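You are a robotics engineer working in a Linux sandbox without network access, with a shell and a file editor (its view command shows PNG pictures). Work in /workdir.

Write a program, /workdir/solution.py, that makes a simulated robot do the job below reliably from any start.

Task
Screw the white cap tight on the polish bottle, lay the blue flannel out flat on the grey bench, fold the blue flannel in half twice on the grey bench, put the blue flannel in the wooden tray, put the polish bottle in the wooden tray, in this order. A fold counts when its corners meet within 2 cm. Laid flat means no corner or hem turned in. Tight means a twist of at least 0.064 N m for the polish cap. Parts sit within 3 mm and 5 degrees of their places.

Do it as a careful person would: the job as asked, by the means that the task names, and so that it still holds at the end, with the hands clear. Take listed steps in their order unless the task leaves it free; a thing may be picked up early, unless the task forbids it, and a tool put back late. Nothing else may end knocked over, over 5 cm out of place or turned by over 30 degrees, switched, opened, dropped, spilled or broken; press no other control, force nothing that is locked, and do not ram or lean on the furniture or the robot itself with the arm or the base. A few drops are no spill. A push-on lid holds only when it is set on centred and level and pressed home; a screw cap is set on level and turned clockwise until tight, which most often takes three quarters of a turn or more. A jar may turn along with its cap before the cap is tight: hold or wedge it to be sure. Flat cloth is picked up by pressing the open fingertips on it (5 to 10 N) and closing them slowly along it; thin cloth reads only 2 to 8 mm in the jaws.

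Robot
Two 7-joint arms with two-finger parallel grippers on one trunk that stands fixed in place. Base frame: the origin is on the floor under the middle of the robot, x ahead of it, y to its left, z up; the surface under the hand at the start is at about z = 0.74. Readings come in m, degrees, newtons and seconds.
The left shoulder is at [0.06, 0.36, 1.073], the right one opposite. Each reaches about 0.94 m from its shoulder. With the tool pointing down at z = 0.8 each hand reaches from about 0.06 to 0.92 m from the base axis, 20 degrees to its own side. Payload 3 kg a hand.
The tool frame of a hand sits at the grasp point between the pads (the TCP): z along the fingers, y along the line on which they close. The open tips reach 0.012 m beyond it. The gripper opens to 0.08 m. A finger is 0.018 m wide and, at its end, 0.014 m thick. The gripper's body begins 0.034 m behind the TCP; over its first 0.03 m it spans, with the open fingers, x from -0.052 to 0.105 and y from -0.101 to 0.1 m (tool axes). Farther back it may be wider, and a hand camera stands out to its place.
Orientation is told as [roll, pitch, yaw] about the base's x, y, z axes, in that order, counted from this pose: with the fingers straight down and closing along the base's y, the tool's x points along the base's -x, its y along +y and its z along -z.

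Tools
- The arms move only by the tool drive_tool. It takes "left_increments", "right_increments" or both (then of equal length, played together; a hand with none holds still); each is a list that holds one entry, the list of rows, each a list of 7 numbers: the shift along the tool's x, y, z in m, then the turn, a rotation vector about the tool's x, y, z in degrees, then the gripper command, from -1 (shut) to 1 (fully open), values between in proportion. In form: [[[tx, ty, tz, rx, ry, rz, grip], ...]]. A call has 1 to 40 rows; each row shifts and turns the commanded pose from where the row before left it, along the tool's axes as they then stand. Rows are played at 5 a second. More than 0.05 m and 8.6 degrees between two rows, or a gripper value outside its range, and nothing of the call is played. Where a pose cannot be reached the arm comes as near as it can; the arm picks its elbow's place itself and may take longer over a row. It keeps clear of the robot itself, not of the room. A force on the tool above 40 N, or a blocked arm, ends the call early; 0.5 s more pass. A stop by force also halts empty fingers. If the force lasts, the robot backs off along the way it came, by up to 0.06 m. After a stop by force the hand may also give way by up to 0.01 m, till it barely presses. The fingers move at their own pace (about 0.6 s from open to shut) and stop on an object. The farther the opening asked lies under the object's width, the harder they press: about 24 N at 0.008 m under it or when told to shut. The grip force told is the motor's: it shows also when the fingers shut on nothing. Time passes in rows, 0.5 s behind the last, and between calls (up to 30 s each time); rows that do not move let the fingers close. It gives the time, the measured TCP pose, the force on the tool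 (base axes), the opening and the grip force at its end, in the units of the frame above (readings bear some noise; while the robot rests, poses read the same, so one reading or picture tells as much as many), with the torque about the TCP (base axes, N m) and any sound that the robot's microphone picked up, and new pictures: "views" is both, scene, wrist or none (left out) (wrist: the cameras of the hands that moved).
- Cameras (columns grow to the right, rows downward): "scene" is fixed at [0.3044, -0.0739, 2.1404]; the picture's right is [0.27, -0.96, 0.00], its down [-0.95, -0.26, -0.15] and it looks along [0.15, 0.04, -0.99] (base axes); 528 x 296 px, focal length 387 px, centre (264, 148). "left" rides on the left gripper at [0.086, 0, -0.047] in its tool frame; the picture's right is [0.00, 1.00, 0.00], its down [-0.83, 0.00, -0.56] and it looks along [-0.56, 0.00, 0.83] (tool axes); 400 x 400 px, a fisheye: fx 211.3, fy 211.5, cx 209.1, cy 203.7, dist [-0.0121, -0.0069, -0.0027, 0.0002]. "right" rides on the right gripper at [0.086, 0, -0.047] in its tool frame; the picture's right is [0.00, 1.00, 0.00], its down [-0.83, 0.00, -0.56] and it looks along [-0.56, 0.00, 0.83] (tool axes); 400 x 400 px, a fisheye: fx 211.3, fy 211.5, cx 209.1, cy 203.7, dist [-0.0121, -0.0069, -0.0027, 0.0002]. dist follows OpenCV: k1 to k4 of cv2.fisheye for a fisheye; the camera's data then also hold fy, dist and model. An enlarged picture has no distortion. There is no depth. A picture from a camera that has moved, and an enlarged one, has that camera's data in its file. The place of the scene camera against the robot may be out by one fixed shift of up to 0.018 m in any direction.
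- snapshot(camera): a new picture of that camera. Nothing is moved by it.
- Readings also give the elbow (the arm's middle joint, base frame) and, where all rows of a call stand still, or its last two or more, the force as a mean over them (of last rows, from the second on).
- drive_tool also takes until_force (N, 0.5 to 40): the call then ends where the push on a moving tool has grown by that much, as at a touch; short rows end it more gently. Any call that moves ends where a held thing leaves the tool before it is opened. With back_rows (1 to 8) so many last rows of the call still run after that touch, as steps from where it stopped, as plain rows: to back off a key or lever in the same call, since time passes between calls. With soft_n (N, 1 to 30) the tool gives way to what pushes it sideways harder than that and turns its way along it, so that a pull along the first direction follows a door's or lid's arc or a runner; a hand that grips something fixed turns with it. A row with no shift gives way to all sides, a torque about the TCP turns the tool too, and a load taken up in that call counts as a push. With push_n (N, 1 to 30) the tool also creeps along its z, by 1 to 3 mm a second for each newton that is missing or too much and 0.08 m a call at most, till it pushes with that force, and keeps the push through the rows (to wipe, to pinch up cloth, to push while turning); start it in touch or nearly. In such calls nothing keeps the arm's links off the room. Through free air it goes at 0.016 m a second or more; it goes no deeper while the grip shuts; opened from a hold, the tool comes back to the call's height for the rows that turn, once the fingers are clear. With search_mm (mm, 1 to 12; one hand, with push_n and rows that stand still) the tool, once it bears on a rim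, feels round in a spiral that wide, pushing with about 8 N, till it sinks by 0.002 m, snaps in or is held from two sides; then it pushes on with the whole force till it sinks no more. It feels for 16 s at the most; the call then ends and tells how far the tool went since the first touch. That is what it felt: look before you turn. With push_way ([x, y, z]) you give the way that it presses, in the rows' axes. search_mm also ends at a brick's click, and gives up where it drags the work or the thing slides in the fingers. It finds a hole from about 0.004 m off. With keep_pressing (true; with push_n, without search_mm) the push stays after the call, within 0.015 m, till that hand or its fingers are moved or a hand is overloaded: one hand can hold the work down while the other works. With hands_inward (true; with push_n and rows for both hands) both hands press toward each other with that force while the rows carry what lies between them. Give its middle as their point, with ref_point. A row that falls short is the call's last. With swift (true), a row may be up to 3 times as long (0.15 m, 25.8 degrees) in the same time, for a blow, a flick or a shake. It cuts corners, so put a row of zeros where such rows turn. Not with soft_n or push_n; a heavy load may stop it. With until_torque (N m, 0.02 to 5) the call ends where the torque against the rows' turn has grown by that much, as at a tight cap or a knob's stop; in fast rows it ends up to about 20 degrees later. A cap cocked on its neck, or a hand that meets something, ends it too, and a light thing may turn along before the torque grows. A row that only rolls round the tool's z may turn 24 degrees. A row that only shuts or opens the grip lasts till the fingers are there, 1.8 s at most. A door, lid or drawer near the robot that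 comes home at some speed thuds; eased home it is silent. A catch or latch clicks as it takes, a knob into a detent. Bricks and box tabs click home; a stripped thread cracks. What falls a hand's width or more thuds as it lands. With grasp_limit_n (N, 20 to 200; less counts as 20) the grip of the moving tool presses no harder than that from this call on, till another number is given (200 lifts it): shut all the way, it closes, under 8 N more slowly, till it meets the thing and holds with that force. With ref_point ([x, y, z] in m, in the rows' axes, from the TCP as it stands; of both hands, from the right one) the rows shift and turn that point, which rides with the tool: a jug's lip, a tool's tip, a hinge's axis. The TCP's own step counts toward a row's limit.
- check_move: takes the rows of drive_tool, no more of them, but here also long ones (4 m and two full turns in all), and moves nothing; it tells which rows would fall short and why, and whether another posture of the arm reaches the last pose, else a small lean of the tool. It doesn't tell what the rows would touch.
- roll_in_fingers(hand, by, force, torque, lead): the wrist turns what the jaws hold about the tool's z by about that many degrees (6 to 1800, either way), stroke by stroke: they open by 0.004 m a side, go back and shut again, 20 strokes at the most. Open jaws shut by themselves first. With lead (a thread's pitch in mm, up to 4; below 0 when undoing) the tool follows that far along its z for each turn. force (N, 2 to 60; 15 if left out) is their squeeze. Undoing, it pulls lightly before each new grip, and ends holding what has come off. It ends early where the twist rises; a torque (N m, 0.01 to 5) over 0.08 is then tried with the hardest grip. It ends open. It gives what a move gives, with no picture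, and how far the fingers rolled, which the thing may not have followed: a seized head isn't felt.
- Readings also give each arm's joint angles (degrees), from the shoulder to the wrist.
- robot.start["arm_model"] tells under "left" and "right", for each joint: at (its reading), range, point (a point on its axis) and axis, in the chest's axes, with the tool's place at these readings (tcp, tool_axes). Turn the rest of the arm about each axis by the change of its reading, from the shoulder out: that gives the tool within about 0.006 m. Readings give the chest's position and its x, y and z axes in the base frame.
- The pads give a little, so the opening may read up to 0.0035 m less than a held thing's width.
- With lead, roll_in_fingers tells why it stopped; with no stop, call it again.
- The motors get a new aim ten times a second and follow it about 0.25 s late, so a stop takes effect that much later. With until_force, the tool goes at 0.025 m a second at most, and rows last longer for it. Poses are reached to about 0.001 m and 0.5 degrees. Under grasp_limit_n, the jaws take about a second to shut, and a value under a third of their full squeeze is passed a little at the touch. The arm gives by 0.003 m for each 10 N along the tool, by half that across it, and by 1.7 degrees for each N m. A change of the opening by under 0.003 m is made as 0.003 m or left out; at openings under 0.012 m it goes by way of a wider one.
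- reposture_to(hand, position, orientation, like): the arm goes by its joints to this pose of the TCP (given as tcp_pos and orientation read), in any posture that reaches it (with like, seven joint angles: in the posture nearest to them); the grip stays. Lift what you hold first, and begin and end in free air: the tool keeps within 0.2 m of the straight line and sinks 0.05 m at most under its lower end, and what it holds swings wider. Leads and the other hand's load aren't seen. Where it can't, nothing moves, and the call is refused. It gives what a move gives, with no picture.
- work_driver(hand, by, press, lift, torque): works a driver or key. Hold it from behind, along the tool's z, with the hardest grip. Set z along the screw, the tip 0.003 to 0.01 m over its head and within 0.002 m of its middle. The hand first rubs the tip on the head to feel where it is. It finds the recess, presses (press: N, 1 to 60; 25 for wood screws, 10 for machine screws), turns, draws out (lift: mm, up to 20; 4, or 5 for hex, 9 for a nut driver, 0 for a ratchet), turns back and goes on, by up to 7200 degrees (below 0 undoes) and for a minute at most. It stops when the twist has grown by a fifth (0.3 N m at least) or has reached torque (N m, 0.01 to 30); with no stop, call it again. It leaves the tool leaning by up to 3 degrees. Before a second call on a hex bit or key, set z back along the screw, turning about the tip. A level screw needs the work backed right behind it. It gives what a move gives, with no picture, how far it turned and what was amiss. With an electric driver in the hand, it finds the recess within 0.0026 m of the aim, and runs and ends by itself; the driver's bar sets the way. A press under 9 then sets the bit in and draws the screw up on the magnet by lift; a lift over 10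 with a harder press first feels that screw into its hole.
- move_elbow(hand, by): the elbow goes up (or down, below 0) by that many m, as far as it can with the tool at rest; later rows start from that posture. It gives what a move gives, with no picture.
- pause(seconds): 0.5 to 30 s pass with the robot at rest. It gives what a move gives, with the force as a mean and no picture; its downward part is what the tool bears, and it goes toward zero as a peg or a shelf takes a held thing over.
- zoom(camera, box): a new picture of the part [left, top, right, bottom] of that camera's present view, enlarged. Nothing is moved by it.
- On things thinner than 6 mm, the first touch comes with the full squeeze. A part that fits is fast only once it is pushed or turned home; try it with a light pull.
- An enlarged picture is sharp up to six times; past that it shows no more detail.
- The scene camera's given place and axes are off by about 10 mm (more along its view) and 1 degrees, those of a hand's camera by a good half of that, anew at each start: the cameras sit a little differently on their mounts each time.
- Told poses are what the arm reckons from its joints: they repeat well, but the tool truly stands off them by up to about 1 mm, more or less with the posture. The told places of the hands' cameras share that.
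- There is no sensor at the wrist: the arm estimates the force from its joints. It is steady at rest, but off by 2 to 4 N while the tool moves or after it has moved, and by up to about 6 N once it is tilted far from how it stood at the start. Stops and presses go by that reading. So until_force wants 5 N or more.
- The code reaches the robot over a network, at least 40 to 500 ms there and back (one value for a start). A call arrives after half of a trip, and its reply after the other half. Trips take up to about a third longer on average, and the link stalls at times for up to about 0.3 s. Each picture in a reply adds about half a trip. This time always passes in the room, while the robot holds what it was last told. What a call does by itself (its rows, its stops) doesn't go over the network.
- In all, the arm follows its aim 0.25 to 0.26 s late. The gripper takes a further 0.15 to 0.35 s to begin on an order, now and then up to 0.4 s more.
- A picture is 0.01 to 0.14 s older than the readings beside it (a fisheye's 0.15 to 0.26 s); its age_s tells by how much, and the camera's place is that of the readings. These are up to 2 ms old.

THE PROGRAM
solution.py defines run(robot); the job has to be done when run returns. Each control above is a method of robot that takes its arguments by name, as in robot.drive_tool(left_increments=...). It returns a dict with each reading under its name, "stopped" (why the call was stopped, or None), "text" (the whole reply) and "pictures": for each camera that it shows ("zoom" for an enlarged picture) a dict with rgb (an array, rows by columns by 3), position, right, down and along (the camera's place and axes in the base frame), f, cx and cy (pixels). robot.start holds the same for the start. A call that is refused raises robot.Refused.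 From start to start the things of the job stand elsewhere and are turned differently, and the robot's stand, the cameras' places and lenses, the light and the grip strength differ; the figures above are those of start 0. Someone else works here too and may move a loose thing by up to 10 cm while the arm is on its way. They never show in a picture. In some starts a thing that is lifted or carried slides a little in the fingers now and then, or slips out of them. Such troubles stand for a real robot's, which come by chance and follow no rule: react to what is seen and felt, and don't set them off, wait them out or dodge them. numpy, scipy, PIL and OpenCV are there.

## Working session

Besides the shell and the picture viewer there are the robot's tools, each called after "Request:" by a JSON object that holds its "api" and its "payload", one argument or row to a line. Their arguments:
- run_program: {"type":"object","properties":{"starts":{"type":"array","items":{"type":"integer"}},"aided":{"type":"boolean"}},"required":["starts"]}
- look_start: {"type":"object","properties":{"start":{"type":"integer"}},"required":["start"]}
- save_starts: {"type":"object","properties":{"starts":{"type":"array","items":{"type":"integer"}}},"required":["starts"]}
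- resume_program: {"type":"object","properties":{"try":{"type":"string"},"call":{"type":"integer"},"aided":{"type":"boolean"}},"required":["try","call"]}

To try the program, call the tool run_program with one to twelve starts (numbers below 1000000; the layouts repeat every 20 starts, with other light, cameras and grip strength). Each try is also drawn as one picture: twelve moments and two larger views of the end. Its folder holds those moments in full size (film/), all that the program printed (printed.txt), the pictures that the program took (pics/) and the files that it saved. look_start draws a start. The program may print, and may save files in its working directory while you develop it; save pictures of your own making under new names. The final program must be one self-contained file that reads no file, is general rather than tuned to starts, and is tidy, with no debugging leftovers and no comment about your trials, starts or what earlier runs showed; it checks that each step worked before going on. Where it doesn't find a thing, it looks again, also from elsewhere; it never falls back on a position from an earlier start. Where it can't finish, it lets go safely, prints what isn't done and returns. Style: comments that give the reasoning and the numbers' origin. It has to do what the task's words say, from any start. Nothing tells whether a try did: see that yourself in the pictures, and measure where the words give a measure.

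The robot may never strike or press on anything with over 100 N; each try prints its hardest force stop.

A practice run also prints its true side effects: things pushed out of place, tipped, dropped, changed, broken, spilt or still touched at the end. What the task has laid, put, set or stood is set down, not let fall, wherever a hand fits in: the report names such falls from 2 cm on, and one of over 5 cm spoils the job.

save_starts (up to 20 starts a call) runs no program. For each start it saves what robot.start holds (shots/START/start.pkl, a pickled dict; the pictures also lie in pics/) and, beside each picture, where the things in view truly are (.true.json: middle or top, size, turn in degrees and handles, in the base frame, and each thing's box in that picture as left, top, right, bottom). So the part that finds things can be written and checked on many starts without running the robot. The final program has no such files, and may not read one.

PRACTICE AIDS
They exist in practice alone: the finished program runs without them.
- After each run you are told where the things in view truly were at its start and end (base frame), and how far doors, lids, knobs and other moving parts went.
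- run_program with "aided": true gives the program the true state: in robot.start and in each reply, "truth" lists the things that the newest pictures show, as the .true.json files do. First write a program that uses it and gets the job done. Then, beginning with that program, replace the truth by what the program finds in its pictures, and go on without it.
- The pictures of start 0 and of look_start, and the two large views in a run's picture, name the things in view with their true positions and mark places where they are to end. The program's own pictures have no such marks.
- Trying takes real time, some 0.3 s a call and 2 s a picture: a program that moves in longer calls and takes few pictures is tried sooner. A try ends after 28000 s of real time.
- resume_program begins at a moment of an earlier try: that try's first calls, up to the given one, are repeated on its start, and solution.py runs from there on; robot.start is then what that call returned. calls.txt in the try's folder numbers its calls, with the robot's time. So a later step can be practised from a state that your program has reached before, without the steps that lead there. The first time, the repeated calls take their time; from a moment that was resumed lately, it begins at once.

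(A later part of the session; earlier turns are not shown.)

```bash
cd /workdir; cat src/c_cloth.py
```

```text
# ---------------------------------------------------------------- looking

PARK = {LEFT: (0.38, 0.33), RIGHT: (0.40, -0.55)}
SURVEY = 1.115          # TCP height from which a hand's camera takes in the whole flannel
HOVER = 0.86            # TCP height for a last look at a corner; the heap is up to 0.08 high


class Eyes:
    def __init__(self, arms):
        self.arms = arms
        self.error = {h: np.zeros(4) for h in HANDS}
        self.white = {}

    def corrected(self, hand, picture):
        return remounted(picture, tool_axes(self.arms.pose[hand]), self.error[hand])

    def picture(self, hand):
        """The picture that came with the last move, or a new one."""
        reply = self.arms.reply
        if hand not in reply.get("pictures", {}):
            reply = self.arms.robot.snapshot(camera=hand)
        return self.corrected(hand, reply["pictures"][hand])

    def enlarged(self, hand, picture, middle, radius, z=BENCH):
        ring = [[*(np.asarray(middle)[:2] + radius * heading(a)), z] for a in range(0, 360, 30)]
        pixels = project(picture, ring)
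        size = int(np.clip(np.ptp(pixels, axis=0).max(), 66, 300))
        left, top = np.clip((pixels.min(0) + pixels.max(0) - size) / 2, 0, 400 - size).astype(int).tolist()
        reply = self.arms.robot.zoom(camera=hand, box=[left, top, left + size, top + size])
        return self.corrected(hand, reply["pictures"]["zoom"])

    def calibrate(self):
        """Finds each camera's true place and the bench's colour in it. Returns the last pictures."""
        taken, found = {h: [] for h in HANDS}, {}
        # low enough for the pads to stand against the bench, and turned so that the background changes
        for x, y, z, yaw in [(0.44, 0.27, 0.97, 0), (0.40, 0.20, 0.95, -10), (0.42, 0.22, 0.95, 25),
                             (0.60, 0.30, 0.96, 35), (0.56, 0.20, 0.97, 5), (0.44, 0.20, 1.10, 0),
                             (0.62, 0.22, 0.95, 20), (0.38, 0.30, 0.95, 45), (0.44, 0.20, 1.10, 0)]:
            self.arms.must({h: [(pose((x, SIDE[h] * y - 0.05), z, -SIDE[h] * yaw), 0.08)] for h in HANDS},
                           look=True)
            for hand in HANDS:
                taken[hand].append(self.arms.reply["pictures"][hand])
            if z > 1:
                found = {h: mount_error(taken[h], self.arms.pose[h]) for h in HANDS}
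                if all(error is not None for error in found.values()):
                    break
        self.error.update({h: error for h, error in found.items() if error is not None})
        pictures = {h: self.picture(h) for h in HANDS}
        for hand in HANDS:
            plan = Plan([pictures[hand]], (0.65, -0.15), (0.2, 0.35), grain=0.003)
            tint = plan.tint(0)[plan.seen]
            white = np.median(tint, 0)
            for width in (0.25, 0.15, 0.08):
                white = np.median(tint[np.abs(tint - white).max(1) < width], 0)
            self.white[hand] = white
        return pictures

    def survey(self, hand, middle, radius, yaw=None):
        """Takes the hand's camera over a place. Returns its picture."""
        arms = self.arms
        yaw = arms.pose[hand][3] if yaw is None else yaw
        while not yaw_fits(hand, middle, yaw, 30):
            yaw -= np.sign(yaw - bearing(outward(hand, middle))) * 10
        # the camera sees 20 degrees behind itself, 0.14 m from this height, and rides 0.086 m behind the TCP
        goal = pose(middle + heading(yaw) * (0.086 - max(0.06, radius - 0.13)), SURVEY, yaw)
        while not in_reach(hand, goal):
            goal = moved(goal, 0.01 * outward(hand, goal) * (-1 if stretch(hand, goal) > 0.4 else 1))
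        arms.must({hand: [moved(arms.pose[hand], z=max(CLEAR, arms.pose[hand][2])), goal]}, turn=8.4, look=True)
        return self.picture(hand)


# ---------------------------------------------------------------- the flannel

SHORT, LONG = 0.314, 0.392      # the flannel's sides
INSET = 0.029                   # from a corner's tip to the middle of a pinch: both fingertips lie on the cloth
SPAN = 0.034                    # opening for that pinch
HELD = 0.0015                   # two plies read 0.002 or more, empty jaws 0.001 or less


class Hold:
    """A pinched corner: `twist` is the hand's yaw less the bearing of the corner's bisector."""

    def __init__(self, twist, span):
        self.twist, self.span = twist, span


class Flannel:
    def __init__(self, arms, eyes, site):
        self.arms, self.eyes, self.site = arms, eyes, site
        self.middle, self.radius = site.flannel, 0.2

    def park(self, hand):
        here = self.arms.pose[hand]
        yaw = here[3] if yaw_fits(hand, PARK[hand], here[3], 25) else 0
        if np.linalg.norm(here[:2] - PARK[hand]) > 0.02:
            self.arms.must({hand: [moved(here, z=max(here[2], CLEAR + 0.05)), pose(PARK[hand], 1.0, yaw)]})

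    def look(self, yaw=None):
        """The flannel's outline, seen by the right hand from above."""
        self.park(LEFT)
        for _ in range(4):
            picture = self.eyes.survey(RIGHT, self.middle, self.radius, yaw)
            white = self.eyes.white[RIGHT]
            rough = flannel_outline(Plan([picture], self.middle, 0.4, grain=0.002), white)
            if rough is None:
                raise Failed("the flannel is not to be seen")
            middle, radius = cv2.minEnclosingCircle(rough.astype("f4"))
            whole = open_view(picture, np.c_[middle + (rough - middle) * 1.06, np.full(len(rough), BENCH)]).all()
            self.middle, self.radius = np.array(middle), radius + 0.02
            if whole:
                break
        sharp = self.eyes.enlarged(RIGHT, picture, self.middle, self.radius)
        self.plan = Plan([picture, sharp], self.middle, self.radius + 0.02)
        outline = flannel_outline(self.plan, white)
        keep('look', self.plan.rgb.astype('u1'), self.plan.origin, outline)  # DEV
        return outline

    def close_look(self, hand, xy, z=BENCH + 0.002):
        """The outline round a place in the hand's present picture."""
        plan = Plan([self.eyes.picture(hand)], xy, 0.1, z)
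        outline = flannel_outline(plan, self.eyes.white[hand])
        keep('near', plan.rgb.astype('u1'), plan.origin, outline)  # DEV
        if outline is None:
            raise Failed("the flannel is not where it was")
        return outline

    def corner_near(self, hand, tip, within=0.06):
        near = [c for c in corners_of(self.close_look(hand, tip)) if np.linalg.norm(c.tip - tip) < within]
        return min(near, key=lambda c: c.flaw + np.linalg.norm(c.tip - tip) / 0.015, default=None)

    def press(self, hand, q, lowest=BENCH + TIPS - 0.004):
        """Sets the fingertips down on what lies under pose q."""
        arms = self.arms
        start = max(q[2], lowest + 0.014)
        arms.must({hand: [moved(q, z=start + 0.02), moved(q, z=start)]})
        arms.go({hand: [moved(q, z=lowest)]}, step=0.002, until_force=5)

    def stroke(self, hand, by, opening, push):
        """Opens or shuts the jaws slowly while the tips press on the cloth and the hand moves `by`."""
        here, before = self.arms.pose[hand], self.arms.opening[hand]
        count = max(4, int(abs(opening - before) / 0.004))
        path = [(moved(here, by * k / count), before + (opening - before) * k / count) for k in range(count + 1)]
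        return self.arms.go({hand: [None] + path}, push_n=push)

    def pinch(self, hand, tip, way, twist, inset=INSET, span=SPAN):
        """Pinches up the cloth at a corner. The hand moves inward by half the opening as it
        shuts, so that the rest of the cloth stays where it is. True if the jaws hold it."""
        arms = self.arms
        q = pose(tip + inset * way, 0.76, twist + bearing(way))
        q[3] = arms.pose[hand][3] + wrap(q[3] - arms.pose[hand][3])
        arms.must({hand: [(moved(q, z=0.82), span)]})
        self.press(hand, q)
        self.stroke(hand, way * span / 2, 0.0, 7)
        arms.must({hand: [moved(arms.pose[hand], up=0.025)]})
        return arms.width[hand] > HELD

    def way_over(self, hand, corner, twist):
        yaw = min((bearing(corner.way) + twist + k for k in (-360, 0, 360)),
                  key=lambda y: abs(SIDE[hand] * (y - bearing(outward(hand, corner.tip))) + 45))
        above = pose(corner.tip + INSET * corner.way, HOVER, yaw)
        here = self.arms.pose[hand]
        return [(moved(here, z=max(here[2], HOVER)), SPAN), moved(above, z=max(HOVER, min(here[2], 0.95))), above]

    def take(self, hand, corner, twists):
        """Tries to pinch a corner with each hand yaw in turn, looking closely before each try."""
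        for twist in twists:
            path = self.way_over(hand, corner, twist)
            if not self.arms.can({hand: path}):
                continue
            self.arms.must({hand: path}, look=True)
            corner = self.corner_near(hand, corner.tip)
            if corner is None:
                return None
            print('take', hand, twist, _r(corner.tip), _r(corner.way), corner.flaw); cloth()  # DEV
            if self.pinch(hand, corner.tip, corner.way, twist):
                return Hold(twist, SPAN)
        return None

    def unpinch(self, hand, way, span):
        """Sets a pinch down and undoes it: the opening fingertips spread the cloth out again."""
        arms = self.arms
        # coming down inward turns the dangling tip outward, so that it isn't tucked under
        here = moved(arms.pose[hand], way * 0.02, z=BENCH + TIPS + 0.004)
        arms.must({hand: [here]}, step=0.005)
        arms.go({hand: [moved(here, z=BENCH + TIPS - 0.004)]}, step=0.002, until_force=5)
        self.stroke(hand, -way * (span / 2 + 0.024), span, 5)
        arms.must({hand: [moved(arms.pose[hand], up=0.04)]})

    def choose_pair(self, outline):
        """Two corners with one hem between them, for the left and the right hand."""
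        corners = [c for c in corners_of(outline) if c.flaw < 3.5]
        best = None
        for a in corners:
            for b in corners:
                hem = (a.index - b.index) % len(outline) * 0.001
                askew = abs(wrap(bearing(b.tip - a.tip) + 90))
                if not (0.16 < hem < 0.45 and askew < 105 and np.linalg.norm(a.tip - b.tip) > 0.15):
                    continue
                cost = a.flaw + b.flaw + askew / 90 + max(0, 0.27 - hem, hem - LONG) / 0.04
                if best is None or cost < best[0]:
                    best = cost, a, b
        return best and best[1:]

    def bring_near(self, corner):
        """The right hand drags a corner to where the left one reaches it."""
        site = self.site
        hold = self.take(RIGHT, corner, (90, 0))
        if hold:
            here = self.arms.pose[RIGHT]
            goal = np.array([site.front + 0.09, site.left - 0.04])
            goal = here[:2] + unit(goal - here[:2]) * min(np.linalg.norm(goal - here[:2]),
                                                          np.linalg.norm(here[:2] - SHOULDER[LEFT][:2]) - 0.72)
            self.arms.must({RIGHT: [pose(goal, 0.775, here[3]), pose(goal, 0.764, here[3])]}, step=0.03)
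            self.unpinch(RIGHT, heading(here[3] - hold.twist), hold.span)

    def hang_and_lay(self, a, b):
        arms, site = self.arms, self.site
        holds = {RIGHT: self.take(RIGHT, b, (0, -90))}
        if not holds[RIGHT]:
            return
        here = arms.pose[RIGHT]
        twists = (-90, 0) if holds[RIGHT].twist == 0 else (0, -90)
        aside = unit(unit(b.tip - a.tip) + [0, -1.5])
        for shift in (0, 0.04, 0.04, 0.04):
            here = moved(here, shift * aside)
            arms.must({RIGHT: [moved(here, z=0.80, lean=-30 * aside)]}, step=0.025)
            path = self.way_over(LEFT, a, twists[0])
            if arms.can({LEFT: path + [moved(path[-1], 0.03 * a.way, z=0.76)]}):
                break
        holds[LEFT] = self.take(LEFT, a, twists)
        if not holds[LEFT]:
            self.park(LEFT)
            arms.must({RIGHT: [moved(here, z=0.764)]})
            self.unpinch(RIGHT, heading(here[3] - holds[RIGHT].twist), SPAN)
            return
        # Up and round until the hands stand side by side, leaning apart so that the arms keep clear.
        start = {h: arms.pose[h] for h in HANDS}
        middle, gap = (start[LEFT] + start[RIGHT])[:2] / 2, (start[LEFT] - start[RIGHT])[:2]
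        yaw = {h: -135 * SIDE[h] + holds[h].twist for h in HANDS}
        hang = np.array([max(site.front - 0.02, 0.25), site.left - SHORT / 2])
        paths = {h: [] for h in HANDS}
        for share, z, lean in [(0, 0.82, 15), (0.15, 0.95, 22), (0.55, 1.08, 22), (1, 1.13, 10)]:
            across = heading(bearing(gap) + min(1, 1.6 * share) * wrap(90 - bearing(gap)))
            apart = np.linalg.norm(gap) + share * max(0, 0.23 - np.linalg.norm(gap))
            for h in HANDS:
                paths[h].append(pose(middle + share * (hang - middle) + SIDE[h] * across * apart / 2, z,
                                     start[h][3] + share * (yaw[h] - start[h][3]),
                                     -SIDE[h] * unit(across + [0, 1.5]) * (lean if share or h == LEFT else 28)))
        arms.must(paths, step=0.035)
        arms.go({RIGHT: [moved(arms.pose[RIGHT], (0, arms.pose[LEFT][1] - 0.37 - arms.pose[RIGHT][1]))]},
                step=0.004, until_force=7)
        apart = arms.pose[LEFT][1] - arms.pose[RIGHT][1] - 0.004
        depth = LONG if apart < 0.295 else SHORT
        print('apart', apart, arms.width)  # DEV
        y = {LEFT: site.left - 0.035, RIGHT: site.left - 0.035 - apart}
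        end = site.front + 0.02 + depth - 0.035
        while reaching(LEFT, pose((end + 0.015, y[LEFT]), 0.755, 0), 17) is None:
            end -= 0.005
        x = hang[0]
        way = [(x, BENCH + depth - 0.03), (x, BENCH + depth - 0.14), (x + 0.08, BENCH + depth - 0.21),
               (end - 0.04, 0.788), (end, 0.777)]
        # close to the trunk the fingers point back, or the elbows would have to fold too far
        paths = {h: [pose((x, y[h]), z, yaw[h], (-np.clip((0.35 - x) * 220, 0, 22), 0)) for x, z in way]
                 for h in HANDS}
        lean = reaching(LEFT, pose((end + 0.015, y[LEFT]), 0.755, 0), 17)[4:]
        paths[LEFT][-2:] = [moved(q, lean=lean) for q in paths[LEFT][-2:]]
        arms.must(paths, step=0.03)
        for hand in HANDS:
            self.unpinch(hand, heading(-135 * SIDE[hand]), holds[hand].span)
        self.middle, self.radius = np.array([end - depth / 2 + 0.03, (y[LEFT] + y[RIGHT]) / 2]), 0.27

    def rub(self, hand, start, end):
        """Drags the top ply from one place to another under the shut fingertips."""
        arms = self.arms
        yaw = fitting_yaw(hand, start, -90 * SIDE[hand] + bearing(outward(hand, start)), 0)
        leans = [reaching(hand, pose(xy, BENCH + TIPS, yaw), 17) for xy in (start, end)]
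        q = pose(start, 0.768, yaw, max((r[4:] for r in leans), key=np.linalg.norm))
        arms.must({hand: [(moved(arms.pose[hand], z=max(arms.pose[hand][2], CLEAR)), 0.0), moved(q, z=CLEAR)]})
        self.press(hand, q)
        arms.go({hand: [None, moved(arms.pose[hand], end - start)]}, step=0.005, push_n=5)
        arms.must({hand: [moved(arms.pose[hand], z=HOVER)]}, look=True)

    def turn_out(self, sheet, k):
        """Frees a corner that is tucked under. Dragged inward, the top ply rolls off the tip,
        which sticks to the bench; then the tip itself is drawn back to its place."""
        goal, gap = sheet.corners[k], sheet.gaps[k]
        way = unit(unit(sheet.corners[k - 1] - goal) + unit(sheet.corners[k - 3] - goal))
        hand = RIGHT if reaching(RIGHT, pose(goal, BENCH + TIPS, 0), 12) is not None else LEFT
        self.park(OTHER[hand])
        self.rub(hand, goal + way * (2 * gap + 0.022), goal + way * (4 * gap + 0.035))
        corner = self.corner_near(hand, goal + way * (2 * gap + 0.013))
        if corner is not None:
            self.rub(hand, corner.tip + 0.011 * corner.way, goal + 0.008 * way)

    def spread(self, tries=8):
        """Lays the flannel flat with its long sides pointing away. Returns it as a Sheet."""
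        mended = 0
        for _ in range(tries):
            outline = self.look()
            cloth('look')  # DEV
            sheet = Sheet(outline)
            print('# sheet', _r([sheet.length, sheet.width, sheet.dent]), _r(sheet.gaps), _r(sheet.corners))  # DEV
            whole = abs(sheet.length - LONG) < 0.012 and abs(sheet.width - SHORT) < 0.012 and sheet.dent < 0.01
            if whole and sheet.gaps.max() < 0.008:
                return sheet
            if whole and mended < 2 and sheet.gaps.max() < 0.045:
                mended += 1
                self.turn_out(sheet, int(sheet.gaps.argmax()))
                continue
            mended = 0
            pair = self.choose_pair(outline)
            if pair is None:
                raise Failed("no corners")
            a, b = pair
            if not in_reach(LEFT, pose(a.tip + (INSET + SPAN / 2) * a.way, 0.752, 0)):
                self.bring_near(a)
            else:
                self.hang_and_lay(a, b)
        raise Failed("the flannel is not laid flat")

    # ------------------------------------------------------------ folding

    def fold_once(self, sheet):
        """Pinches up the middle line at both hems, so that the halves hang together, and lays
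        them down with the fold to the left, beside the tray."""
        arms, site = self.arms, self.site
        # a second look with the camera turned round cancels its tilt on the mount
        yaw = arms.pose[RIGHT][3]
        again = Sheet(self.look(yaw + 180 * np.sign(bearing(outward(RIGHT, sheet.middle)) + 45 - yaw)))
        print('# looks', _r(sheet.middle - again.middle), _r((sheet.middle + again.middle) / 2 - cloth('flat')[:, :2].mean(0), 4))  # DEV
        sheet.place((sheet.corners + again.corners) / 2)
        across = unit(sheet.left + V['skew'] * sheet.ahead)
        span = 0.046
        grasp = {h: pose(sheet.middle - 0.0015 * sheet.ahead + SIDE[h] * across * (sheet.width / 2 - 0.016),
                         BENCH + TIPS, bearing(across) - 180 * (h == LEFT)) for h in HANDS}
        grasp[LEFT] = reaching(LEFT, grasp[LEFT], 17, -across)
        if grasp[LEFT] is None:
            raise Failed("the flannel lies out of the left hand's reach")
        arms.must({h: [(moved(grasp[h], z=0.95), span), moved(grasp[h], z=0.80), moved(grasp[h], z=0.763)]
                   for h in HANDS}, turn=8.4)
        for hand in HANDS:
            arms.go({hand: [moved(grasp[hand], z=0.748)]}, step=0.002, until_force=5)
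        for hand in (RIGHT, LEFT):
            self.stroke(hand, np.zeros(2), 0.0, 7)
        arms.must({h: [moved(arms.pose[h], up=0.012)] for h in HANDS})
        if min(arms.width.values()) < HELD:
            raise Failed("a pinch at the flannel's middle missed")

        start = {h: arms.pose[h] for h in HANDS}
        middle, gap = (start[LEFT] + start[RIGHT])[:2] / 2, (start[LEFT] - start[RIGHT])[:2]

        def both(xy, z, share, leans):
            turn = share * wrap(line - bearing(gap))
            half = heading(bearing(gap) + turn) * np.linalg.norm(gap) / 2
            return {h: pose(xy + SIDE[h] * half, z, start[h][3] + turn, (0, -SIDE[h] * lean))
                    for h, lean in zip(HANDS, leans)}

        # The left hand ends in front of the right one; they lean apart to keep the arms clear.
        line, drop = 176, LONG / 2
        way, top = heading(line - 90), BENCH + TIPS + drop + 0.01
        end = np.array([site.fold_from + SHORT / 2, site.left - 0.03])
        begin = end - way * (drop + 0.04)
        stages = [both(middle, top, 0, (15, 15))]
        stages += [both(middle + (begin - middle) * k, top, k, (15 + 30 * k, 15)) for k in (0.25, 0.5, 0.75, 1)]
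        # the last 0.04 m drag the hems, which draws out whatever has turned under
        stages += [both(begin + way * gone, z, 1, leans) for gone, z, leans in [
            (0.35 * drop, top - 0.3 * drop, (38, 15)), (0.8 * drop, top - 0.72 * drop, (25, 15)),
            (drop + 0.02, 0.78, (13, 10)), (drop + 0.04, 0.765, (11, 9))]]
        arms.must({h: [stage[h] for stage in stages[:5]] for h in HANDS}, step=0.025, turn=6)
        arms.must({h: [stage[h] for stage in stages[5:]] for h in HANDS}, step=0.018)
        arms.must({h: [(None, 0.03)] * 3 + [moved(arms.pose[h], z=CLEAR)] for h in HANDS})
        self.middle, self.radius = end - way * drop / 2, 0.21

    def scoop(self, hand, edge, inward, yaw, span, tilt):
        """Grasps all plies at an edge. One fingertip stands on the cloth; the other, tilted down
        onto the bench 0.005 m outside, sweeps the edge up against it. Returns the edge's place."""
        arms = self.arms
        sine = np.sin(np.radians(tilt))
        z = BENCH + TIPS + (span / 2 + 0.014) * sine
        offset = inward * (span / 2 - 0.005 - TIPS * sine)
        above = pose(edge + offset, 0.83, yaw, inward * tilt)
        here = arms.pose[hand]
        arms.must({hand: [(moved(here, z=max(here[2], CLEAR)), span), moved(above, z=max(CLEAR, min(here[2], 0.93))),
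                          above]}, turn=8.4, look=True)
        outline = self.close_look(hand, edge, BENCH + 0.004)
        edge = edge_along(outline, edge + 0.03 * inward, -inward)
        q = pose(edge + offset, z, yaw, inward * tilt)
        arms.must({hand: [moved(q, up=0.04), moved(q, up=0.018)]})
        arms.go({hand: [moved(q, up=-0.008)]}, step=0.002, until_force=5)
        here, count = arms.pose[hand], int(span / 0.004)
        sweep = [(moved(here, inward * span / 2 * k / count, up=-span / 2 * sine * k / count), span * (1 - k / count))
                 for k in range(count + 1)]
        arms.go({hand: [None] * 2 + sweep + [None] * 2}, push_n=7)
        arms.must({hand: [moved(arms.pose[hand], up=0.025, lean=(0, 0))]}, look=True)
        cloth('scoop')  # DEV
        return edge

    def fold_again(self, sheet):
        """Scoops up both plies at the near end and carries them onto the far end."""
        arms = self.arms
        ahead, left = sheet.ahead, sheet.left
        goal = {}
        for hand, k, inset in ((RIGHT, 1, V['inr']), (LEFT, 0, V['inl'])):
            near, far = sheet.corners[k] - SIDE[hand] * inset * left, sheet.corners[3 - k] - SIDE[hand] * inset * left
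            near, far = edge_along(sheet.outline, near + 0.05 * ahead, -ahead), edge_along(sheet.outline, far - 0.05 * ahead, ahead)
            edge = self.scoop(hand, near, ahead, bearing(left) - 180 * (hand == LEFT), 0.045, 1.8)
            held = (arms.pose[hand][:2] - edge) @ ahead
            print('# scoop', hand, _r(edge - near, 4), held)  # DEV
            goal[hand] = far + edge - near - (held + V['short']) * ahead
            if hand == RIGHT:
                arms.must({RIGHT: [moved(arms.pose[RIGHT], z=0.775, lean=left * 28)]})
        start = {h: arms.pose[h] for h in HANDS}

        def stage(hand, share, z, on=0.0):
            q = pose(start[hand][:2] + (goal[hand] - start[hand][:2]) * share + on * ahead, z, start[hand][3],
                     -SIDE[hand] * left * (V['lean'] if hand == RIGHT else 8))
            return kept_over(reaching(hand, q), RIM + 0.004 if hand == LEFT else BENCH + 0.004)

        arms.must({h: [stage(h, share, z) for share, z in [(0.2, 0.805), (0.4, 0.84), (0.5, 0.845), (0.6, 0.84),
                                                           (0.85, 0.80), (1, V['zr'])]] for h in HANDS}, step=0.02, look=True)
        cloth('down')  # DEV
        arms.must({h: [(stage(h, 1, V['zr'], 0.03 * k / 4), 0.06 * k / 4) for k in range(1, 5)] + [None] * 2 for h in HANDS}, look=True)
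        cloth('open')  # DEV
        arms.must({RIGHT: [stage(RIGHT, 1, V['zr'], 0.08)], LEFT: [stage(LEFT, 1, V['zr'], 0.06)]}, step=0.01, look=True)
        cloth('wiped')  # DEV
        arms.must({h: [moved(arms.pose[h], -0.02 * outward(h, arms.pose[h]), z=CLEAR)] for h in HANDS})
        self.middle, self.radius = sheet.middle + ahead * sheet.length / 4, 0.15

    def into_tray(self, sheet):
        """Draws the folded flannel over the tray's rim by the middle of its closed side."""
        arms, tray = self.arms, self.site.tray
        edge = edge_along(sheet.outline, sheet.middle, sheet.left)
        room = TRAY / 2 - 0.005
        along = np.clip(tray.local(edge)[0], -room[0] + sheet.length / 2 + 0.015, room[0] - sheet.length / 2 - 0.015)
        end = tray.at(along, room[1] - 0.012)
        hand = min(HANDS, key=lambda h: max(stretch(h, pose(xy, BENCH + TIPS, 0)) for xy in (edge, end)))
        self.park(OTHER[hand])
        edge = self.scoop(hand, edge, -sheet.left, bearing(sheet.ahead), V['span'], V['tilt'])
        here = arms.pose[hand]
        held = (edge - here[:2]) @ sheet.left
        print('# transfer', hand, held, _r(end))  # DEV
        end = pose(end - held * tray.across, V['zt'], bearing(tray.along))
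        arms.must({hand: [moved(here, 0.02 * sheet.left, z=V['zt']), moved(end, -0.12 * tray.across)]}, step=0.012, look=True)
        cloth('half')  # DEV
        arms.must({hand: [moved(end, 0.008 * tray.across), moved(end, z=0.772)]}, step=0.012, look=True)
        cloth('down')  # DEV
        arms.must({hand: [(moved(end, tray.across * 0.02 * k / 4, z=0.772), 0.036 * k / 4) for k in range(1, 5)] + [None] * 2
                   + [moved(end, tray.across * 0.02, z=CLEAR)]}, step=0.02)
        self.middle, self.radius = tray.at(along, 0), 0.15
```

```bash
cd /workdir; cat dev/hook.py dev/site0.py dev/exp.py; echo ------; cat dev/exp030.py; echo ------; cat dev/src.py dev/st.py dev/keeps.py dev/pm.py dev/pair.py dev/lay.py; python3 dev/lay.py
```

```text
import time as _time, pickle as _pickle, os as _os, sys as _sys
_L=[]; _D=[]; TRUTH={}
def print(*a):
    _L.append(" ".join(str(x) for x in a)); open("log.txt","w").write("\n".join(_L)+"\n")
def _r(v,n=3): return np.round(np.asarray(v,float),n).tolist()
def _see(r):
    for t in r.get('truth') or []: TRUTH[t['name']]=t
def cloth(tag=''):
    f=TRUTH.get('blue flannel')
    if not f: return None
    C=np.array(f['own_corners'])
    print('S',tag,C.tolist(),f['lies_open'],f['top_z'],'sides',[round(float(np.linalg.norm(C[i]-C[(i+1)%4])),3) for i in range(4)]); return C
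def keep(tag,*things):
    _D.append((tag,things,dict(TRUTH))); _pickle.dump(_D,open('keep.pkl','wb'))
class Spy:
    def __init__(s,robot): s.r=robot; s.start=robot.start; s.Refused=robot.Refused; s.n=0; s.t=robot.start.get('time_s',0); _see(robot.start)
    def __getattr__(s,name):
        def call(**kw):
            t0=_time.time(); r=getattr(s.r,name)(**kw); s.n+=1; _see(r)
            for k,p in (r.get('pictures') or {}).items(): cv2.imwrite('c%03d_%s.jpg'%(s.n,k),p['rgb'][:,:,::-1],[1,92])
            f=_sys._getframe(1)
            while f.f_code.co_name in('go','must','can'): f=f.f_back
            tag='%d %s:%s'%(s.n,f.f_code.co_name,f.f_lineno)
            ex=' | '.join(l for l in r['text'].split('\n') if not l.startswith(('left_','right_','chest','time_s','left joints','right joints','stopped','stops so far')))
            if name=='check_move': print(tag,'check',ex[:200])
            elif 'time_s' in r and 'left_tcp_pos' in r:
                hs=[h for h in HANDS if h+'_increments' in kw or kw.get('hand')==h] or HANDS
                print(tag,'t%.0f+%.1f(%.0f)'%(r['time_s'],r['time_s']-s.t,_time.time()-t0),*['%s%s%s w%.1f F%s'%(h[0],_r(r[h+'_tcp_pos']),np.round(r[h+'_orientation']).astype(int).tolist(),1000*r[h+'_width'],np.round(r[h+'_contact_force']).astype(int).tolist()) for h in hs],(r['stopped'] or '')[:110],ex[:220]); s.t=r['time_s']
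            return r
        return call
class Site0:
    def __init__(s):
        b=TRUTH['grey bench']['top']; t=TRUTH['care tray']; s.front=b[0]-.435; s.right=b[1]-.71
        s.tray=Tray(t['top'][:2],t['yaw']+90); s.left=s.tray.right-0.02
        s.flannel=np.array(TRUTH['blue flannel']['centre'][:2])
        x=s.tray.middle[0]-0.16-0.14
        while x>0.3 and reaching(LEFT,pose((x+SHORT,s.left-0.06),0.77,0),22) is None: x-=0.005
        s.fold_from=max(s.front+0.02,0.36,x)
def begin(robot):
    robot=Spy(robot); arms=Arms(robot); eyes=Eyes(arms); eyes.calibrate(); print('cal',{h:_r(1000*e,1) for h,e in eyes.error.items()},eyes.white)
    site=Site0(); return arms,eyes,site,Flannel(arms,eyes,site)
START=int(_os.getcwd().split('start')[-1])
V={}
def run(robot):
    arms,eyes,site,F=begin(robot); v=(START//20)%12
    V.update(skew=[0.0,0.01,0.02][v%3],inr=[0.02,0.016][v//3%2],inl=[0.04,0.05][v//3%2],short=0.008,lean=14,zr=0.763,
             span=[0.04,0.055][v%2],tilt=[5,4][v%2],zt=[0.79,0.805][v//6])
    print('# variant',V,site.fold_from)
    try:
        sheet=F.spread(4); F.fold_once(sheet); sheet=Sheet(F.look()); cloth('fold1')
        print('# sheet', _r([sheet.length, sheet.width, sheet.dent]), _r(sheet.gaps), _r(sheet.corners))
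        F.fold_again(sheet); sheet=Sheet(F.look()); C=cloth('fold2')
        print('# sheet', _r([sheet.length, sheet.width, sheet.dent]), _r(sheet.gaps), _r(sheet.corners))
        F.into_tray(sheet); F.look(); cloth('tray')
    except Failed as e: print('FAILED',e)
------
def rel():
    c=TRUTH['polish cap']; b=TRUTH['polish bottle']
    print('S cap',c['centre'],c['foot_top_z'],'bot',b['centre'],b['yaw'],b['tilt'],'rel',(c['yaw']-b['yaw'])%360)
def run(robot):
    robot=Spy(robot); arms=Arms(robot); eyes=Eyes(arms); pics=eyes.calibrate(); keep('over',pics,eyes.white)
    t=np.array(TRUTH['care tray']['top'][:2]); b=np.array(TRUTH['polish bottle']['centre'][:2])
    robot.snapshot(camera='scene')
    try:
        H=RIGHT if t[1]<-0.05 else LEFT; O=LEFT if H==RIGHT else RIGHT
        arms.must({O:[pose(PARK[O],1.0,0)]}); keep('tray',eyes.survey(H,t,0.2),eyes.white[H])
        c=np.array(TRUTH['polish cap']['centre'][:2]) if 'polish cap' in TRUTH else None
        if c is None: return
        H=max(HANDS,key=lambda h:min(min(d-0.30,0.78-d) for d in (np.linalg.norm(p-SHOULDER[h][:2]) for p in (b,c)))); O=LEFT if H==RIGHT else RIGHT
        arms.must({O:[pose(PARK[O],1.0,0)]})
        yaw=fitting_yaw(H,c,bearing(b-c),0); yaw=yaw if yaw is not None else bearing(b-c)+25*np.sign(-bearing(b-c))
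        print('# hand',H,'dist',np.linalg.norm(b-c),yaw)
        arms.must({H:[(pose(c,0.95,yaw),0.06),pose(c,0.84,yaw)]},look=True); keep('cap',eyes.picture(H),eyes.white[H],arms.pose[H])
        if not arms.go({H:[pose(c,0.80,yaw)]},until_force=5,look=True): return
        keep('cap',eyes.picture(H),eyes.white[H],arms.pose[H])
        arms.must({H:[(None,0.046)]})
        if not arms.go({H:[pose(c,0.755,yaw)]},step=0.005,until_force=6): return
        arms.must({H:[(None,0.0)]}); arms.must({H:[moved(arms.pose[H],z=0.89)]},step=0.03)
        az=bearing(outward(H,b)); y0=az+(105 if H==LEFT else 195)
        arms.must({H:[moved(arms.pose[H],yaw=y0)]},turn=20)
        arms.must({H:[pose(b,0.89,y0)]},look=True); keep('neck',eyes.picture(H),eyes.white[H],arms.pose[H])
        b=np.array(TRUTH['polish bottle']['centre'][:2])
        arms.must({H:[pose(b,0.875,y0),pose(b,0.862,y0)]},step=0.01)
        arms.go({H:[None]*3},push_n=10,search_mm=3); robot.snapshot(camera='scene'); rel()
        for k,(push,by) in enumerate([(12,290),(12,290),(12,290),(30,60),(30,60)]):
            if k:
                arms.must({H:[(None,0.04)]}); arms.must({H:[moved(arms.pose[H],up=0.003)]}); p=arms.pose[H]
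                arms.must({H:[moved(p,yaw=y0)]},turn=20); arms.must({H:[pose(p[:2],0.8475,y0)]}); arms.must({H:[(None,0.0)]})
            p=arms.pose[H]
            arms.go({H:[None]*(2 if push<20 else 5)+[moved(p,yaw=y0-by)]},turn=20 if push<20 else 10,push_n=push,look=True); rel()
            print('# torque',arms.reply[H+'_ft_torque'])
        arms.must({H:[(None,0.04)]}); p=arms.pose[H]; arms.must({H:[pose(p[:2],0.875,p[3]),(None,0.0)]}); arms.go({H:[moved(arms.pose[H],z=0.85)]},step=0.002,until_force=5)
        arms.must({H:[(moved(arms.pose[H],z=0.89),0.07)]},look=True); keep('capped',eyes.picture(H),eyes.white[H],arms.pose[H]); rel()
        arms.must({H:[pose((0.44,SIDE[H]*0.2-0.05),1.10,0)],O:[pose((0.44,SIDE[O]*0.2-0.05),1.10,0)]},look=True); keep('over2',{h:eyes.picture(h) for h in HANDS},eyes.white)
    except Failed as e: print('FAILED',e)
------
import glob
for f in sorted(glob.glob('/workdir/src/*.py')): exec(open(f).read())
def keep(*a): pass
import pickle,sys; sys.path.insert(0,'/workdir/dev'); from mont import mont
def load(pat,tag):
    for f in sorted(glob.glob('/workdir/runs/'+pat+'/keep.pkl'),key=lambda f:int(f.split('start')[-1].split('/')[0])):
        for k in pickle.load(open(f,'rb')):
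            if k[0]==tag: yield int(f.split('start')[-1].split('/')[0]),k[1],k[2]
def top(plan): return np.ascontiguousarray(np.clip(plan.rgb,0,255).astype('u1')[:,:,::-1].transpose(1,0,2)[::-1,::-1])
# compact summary: corner offsets (mm) from their mean, and the largest distance
import sys,glob,re,numpy as np,ast
for f in sorted(glob.glob('/workdir/runs/'+sys.argv[1]+'/log.txt'),key=lambda f:int(f.split('start')[-1].split('/')[0])):
    print('==',f.split('/')[-2]); L=open(f).read().split('\n')
    for i,l in enumerate(L):
        m=re.match(r'S (\w+) (\[\[.*\]\]) (\S+) (\S+)',l)
        if m and re.match(sys.argv[2],m[1]):
            C=np.array(ast.literal_eval(m[2]))*1000; D=np.linalg.norm(C[:,None]-C[None],axis=-1); v=lambda d:'(%d,%d)'%tuple(np.round(d[:2]))
            if float(m[3])>0.7: s='sides %d %d %d %d'%(D[0,1],D[1,2],D[2,3],D[3,0])
            elif D.max()>250: s='0-3 %s 1-2 %s'%(v(C[0]-C[3]),v(C[1]-C[2]))
            else: s=' '.join(v(c-C[3]) for c in C[:3])+' at %s MAX %d'%(v(C[3]),D.max())
            print(' %-7s %s top%d z%s %s'%(m[1],m[3],1000*float(m[4])-740,','.join('%d'%z for z in C[:,2]-739.5),s),*re.findall(r' (w\d+\.\d)',L[i-1]))
        elif l.startswith(('FAILED',)) or (l.startswith('#') and len(sys.argv)>3 and re.search(sys.argv[3],l)): print(' ',l[:160])
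        elif 'out of reach,' in l or 'above 40' in l: print(' ',l[:70], l[l.find('(row'):][:90])
import sys; sys.path.insert(0,'/workdir/dev')
import pickle,glob,cv2,numpy as np; from mont import mont
cols=int(sys.argv[1]); size=int(sys.argv[2]); tags=sys.argv[3].split(','); ims=[];L=[]
for pat in sys.argv[4:]:
  sl=slice(None)
  if '@' in pat: pat,s=pat.split('@'); sl=eval('np.s_['+s+']')
  for f in sorted(glob.glob('/workdir/runs/'+pat+'/keep.pkl')):
    for k,(tag,th,T) in [e for e in enumerate(pickle.load(open(f,'rb'))) if e[1][0] in tags][sl]:
        rgb,org,out=th[:3]; g=th[3] if len(th)>3 else 0.001; im=rgb[:,:,::-1].copy(); H,W=im.shape[:2]
        im=np.ascontiguousarray(im.transpose(1,0,2)[::-1,::-1]); sc=size/max(H,W); im=cv2.resize(im,None,fx=sc,fy=sc,interpolation=cv2.INTER_AREA if sc<1 else cv2.INTER_CUBIC)
        px=lambda p:(int((H-(p[1]-org[1])/g)*sc),int((W-(p[0]-org[0])/g)*sc))
        if out is not None:
            for p in out[::8]: cv2.circle(im,px(p),0,(0,255,255),1)
        if 'blue flannel' in T:
            for i,p in enumerate(T['blue flannel']['own_corners']): cv2.circle(im,px(p),3,(0,0,255),1); cv2.putText(im,str(i),tuple(np.add(px(p),(-14+7*i,14))),0,0.33,(0,0,255))
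        ims.append(im);L.append(f.split('/')[-2].replace('start','')+' %d %s'%(k,tag)+(' %.2f'%T['blue flannel']['lies_open'] if 'blue flannel' in T else ''))
mont(ims,'/workdir/dev/m.png',cols,1,L)
# montage of wrist pictures taken by calls whose log line matches a pattern
import sys; sys.path.insert(0,'/workdir/dev')
import glob,re,cv2,os,numpy as np; from mont import mont
cols=int(sys.argv[1]); sc=float(sys.argv[2]); pat=sys.argv[3]; crop=eval('np.s_['+sys.argv[4]+']'); ims=[];L=[]
for g in sys.argv[5:]:
  sl=slice(None)
  if '@' in g: g,s=g.split('@'); sl=eval('np.s_['+s+']')
  for f in sorted(glob.glob('/workdir/runs/'+g+'/log.txt')):
    d=os.path.dirname(f); got=[]
    for l in open(f):
        m=re.match(r'(\d+) (\S+)',l)
        if m and re.search(pat,l):
            for p in sorted(glob.glob(d+'/c%03d_*.jpg'%int(m[1]))): got.append((p,m[1]))
    for p,n in got[sl]:
        ims.append(cv2.resize(cv2.imread(p)[crop],None,fx=sc,fy=sc,interpolation=cv2.INTER_CUBIC)); L.append(d.split('start')[-1]+' '+os.path.basename(p)[1:6])
mont(ims,'/workdir/dev/m.png',cols,1,L)
exec(open('/workdir/dev/src.py').read())
import json,os
from lay import truth
D=pickle.load(open('/workdir/dev/looks.pkl','rb'))
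S=[]
for s in range(20):
    st=pickle.load(open(f'/workdir/shots/{s}/start.pkl','rb')); T=truth(s); C=np.array(T['blue flannel']['own_corners']); p=st['pictures']['right']
    plan=Plan([p],C[:,:2].mean(0),0.22); t=plan.tint(0)[plan.seen]; g=t[(t[:,1]-t[:,0]<0.25)]; white=np.median(g,0)
    out=flannel_outline(plan,white)
    if out is not None: S.append(('s%d'%s,0,out,C,.3,plan.rgb.astype('u1'),plan.origin))
S+=[d for d in D if d[4]<0.8 and d[0].startswith('031') and (d[1]>0 or d[0]=='031_start113') and np.ptp(d[3][:,:2],axis=0).max()>0.1 and not 0.49<d[4]<0.53]
def choose(outline):
    best=[]
    H=holds_on(outline)
    for a in H:
        for b in H:
            chord=np.linalg.norm(a.tip-b.tip); askew=abs(wrap(bearing(b.tip-a.tip)+90))
            if chord<0.15 or askew>115: continue
            ccw=(a.index-b.index)%len(outline)*0.001; cw=len(outline)*0.001-ccw
            for hem,flip in((ccw,0),(cw,2)):
                cost=a.flaw+b.flaw+askew/90+flip+8*(1-chord/hem)+max(0,0.26-hem,hem-0.33)/0.05+np.linalg.norm(a.tip-SHOULDER[LEFT][:2])/0.05
                best.append((cost,a,b,hem,chord,flip))
    return sorted(best,key=lambda b:b[0]),H
ims=[];L=[]
for name,n,out,C,op,rgb,org in S:
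    B,H=choose(out); c,a,b,hem,chord,flip=B[0]
    nm=lambda h:'%d(%d,%.1f)'%(np.argmin(np.linalg.norm(C[:,:2]-h.tip,axis=1)),1000*np.linalg.norm(C[:,:2]-h.tip,axis=1).min(),h.flaw)
    print(name,n,nm(a),nm(b),'cost %.1f hem %.2f chord %.2f'%(c,hem,chord),'flip'*(flip>0),'| next',nm(B[1][1]),nm(B[1][2]),'%.1f'%B[1][0])
    im=np.ascontiguousarray(rgb[:,:,::-1].transpose(1,0,2)[::-1,::-1]); Hh,W=rgb.shape[:2]; px=lambda p:(int(Hh-(p[1]-org[1])*1000),int(W-(p[0]-org[0])*1000))
    for h in H: cv2.circle(im,px(h.tip),5,(0,255,255),2)
    cv2.arrowedLine(im,px(a.tip),px(b.tip),(0,255,0),2)
    for i,p in enumerate(C): cv2.putText(im,str(i),px(p),0,0.8,(0,0,255),2)
    ims.append(cv2.resize(im,(200,200),interpolation=cv2.INTER_AREA)); L.append(name.replace('start','')+' %d'%n)
mont(ims,'/workdir/dev/m.png',8,1,L)
import json,glob,numpy as np
def truth(s):
    T={}
    for f in sorted(glob.glob(f'/workdir/shots/{s}/pics/*.true.json')):
        t=json.load(open(f)); t=t if isinstance(t,list) else t['things']
        for x in t: T.setdefault(x['name'],x)
    return T
if __name__=='__main__':
  for s in range(20):
    T=truth(s); b=T['grey bench']['top']; t=T['care tray']; a=np.radians(t['yaw']+90); u=np.array([np.cos(a),np.sin(a)]); w=np.array([-u[1],u[0]]); c=np.array(t['top'][:2])
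    nr=c-.16*u-.1175*w; fr=c+.16*u-.1175*w
    g=lambda n:np.round(T[n]['centre'][:2],2).tolist() if n in T else None
    print('%2d front %.2f right %.2f | tray c %s yaw %+3.0f nr %s fr %s | room %.2f | cloth %s bottle %s cap %s'%(s,b[0]-.435,b[1]-.71,np.round(c,2).tolist(),t['yaw']+90,np.round(nr,2).tolist(),np.round(fr,2).tolist(),min(nr[1],fr[1])-(b[1]-.71),g('blue flannel'),g('polish bottle'),g('polish cap')))
 0 front 0.31 right -0.59 | tray c [0.64, -0.01] yaw -12 nr [0.46, -0.1] fr [0.77, -0.16] | room 0.43 | cloth [0.52, -0.34] bottle [0.39, -0.17] cap [0.39, -0.02]
 1 front 0.31 right -0.59 | tray c [0.62, 0.02] yaw  +2 nr [0.46, -0.1] fr [0.78, -0.09] | room 0.49 | cloth [0.58, -0.37] bottle [0.41, 0.14] cap [0.32, -0.17]
 2 front 0.36 right -0.54 | tray c [0.75, 0.08] yaw  -1 nr [0.59, -0.03] fr [0.91, -0.04] | room 0.50 | cloth [0.63, -0.33] bottle [0.52, -0.02] cap [0.5, 0.06]
 3 front 0.41 right -0.49 | tray c [0.71, 0.1] yaw  +3 nr [0.56, -0.02] fr [0.88, -0.0] | room 0.47 | cloth [0.63, -0.26] bottle [0.44, 0.3] cap [0.46, -0.03]
 4 front 0.31 right -0.59 | tray c [0.62, -0.02] yaw  +3 nr [0.46, -0.14] fr [0.78, -0.13] | room 0.45 | cloth [0.53, -0.34] bottle [0.37, -0.09] cap [0.37, -0.02]
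 5 front 0.26 right -0.44 | tray c [0.63, 0.15] yaw  +0 nr [0.47, 0.04] fr [0.79, 0.04] | room 0.48 | cloth [0.51, -0.22] bottle [0.4, 0.24] cap [0.41, 0.01]
 6 front 0.26 right -0.64 | tray c [0.51, -0.06] yaw  +6 nr [0.36, -0.2] fr [0.68, -0.16] | room 0.45 | cloth [0.45, -0.41] bottle [0.39, -0.25] cap [0.3, 0.14]
 7 front 0.31 right -0.59 | tray c [0.72, 0.01] yaw +11 nr [0.58, -0.13] fr [0.9, -0.07] | room 0.46 | cloth [0.6, -0.4] bottle [0.48, -0.01] cap [0.36, 0.11]
 8 front 0.26 right -0.34 | tray c [0.62, 0.26] yaw  +2 nr [0.46, 0.14] fr [0.78, 0.15] | room 0.48 | cloth [0.47, -0.08] bottle [0.4, 0.23] cap [0.44, 0.05]
 9 front 0.36 right -0.54 | tray c [0.72, 0.03] yaw  -2 nr [0.56, -0.08] fr [0.88, -0.09] | room 0.45 | cloth [0.57, -0.32] bottle [0.49, 0.13] cap [0.48, 0.04]
10 front 0.26 right -0.64 | tray c [0.54, -0.04] yaw  -3 nr [0.38, -0.15] fr [0.7, -0.17] | room 0.48 | cloth [0.53, -0.47] bottle [0.32, 0.03] cap [0.32, -0.07]
11 front 0.41 right -0.49 | tray c [0.77, 0.11] yaw +11 nr [0.63, -0.04] fr [0.95, 0.02] | room 0.45 | cloth [0.63, -0.28] bottle [0.55, -0.06] cap [0.5, 0.18]
12 front 0.41 right -0.59 | tray c [0.75, 0.01] yaw  +5 nr [0.6, -0.12] fr [0.92, -0.09] | room 0.47 | cloth [0.68, -0.38] bottle [0.5, 0.05] cap [0.53, -0.1]
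13 front 0.41 right -0.49 | tray c [0.72, 0.08] yaw  +5 nr [0.57, -0.05] fr [0.89, -0.02] | room 0.44 | cloth [0.61, -0.26] bottle [0.46, 0.25] cap [0.44, -0.03]
14 front 0.26 right -0.54 | tray c [0.56, 0.05] yaw  +8 nr [0.42, -0.09] fr [0.73, -0.04] | room 0.45 | cloth [0.54, -0.29] bottle [0.34, -0.01] cap [0.35, 0.17]
15 front 0.26 right -0.44 | tray c [0.61, 0.14] yaw  -7 nr [0.44, 0.04] fr [0.75, -0.0] | room 0.44 | cloth [0.48, -0.21] bottle [0.3, -0.01] cap [0.37, 0.25]
16 front 0.41 right -0.69 | tray c [0.7, -0.09] yaw  -2 nr [0.54, -0.2] fr [0.86, -0.22] | room 0.48 | cloth [0.71, -0.46] bottle [0.49, 0.03] cap [0.46, -0.16]
17 front 0.26 right -0.64 | tray c [0.63, -0.03] yaw  -1 nr [0.47, -0.14] fr [0.79, -0.15] | room 0.50 | cloth [0.5, -0.39] bottle [0.34, 0.04] cap [0.37, -0.28]
18 front 0.36 right -0.54 | tray c [0.73, 0.03] yaw  -1 nr [0.57, -0.08] fr [0.89, -0.09] | room 0.46 | cloth [0.66, -0.28] bottle [0.49, 0.03] cap [0.47, 0.16]
19 front 0.36 right -0.59 | tray c [0.62, -0.02] yaw  -1 nr [0.46, -0.13] fr [0.78, -0.14] | room 0.45 | cloth [0.68, -0.34] bottle [0.44, -0.21] cap [0.43, 0.15]
```

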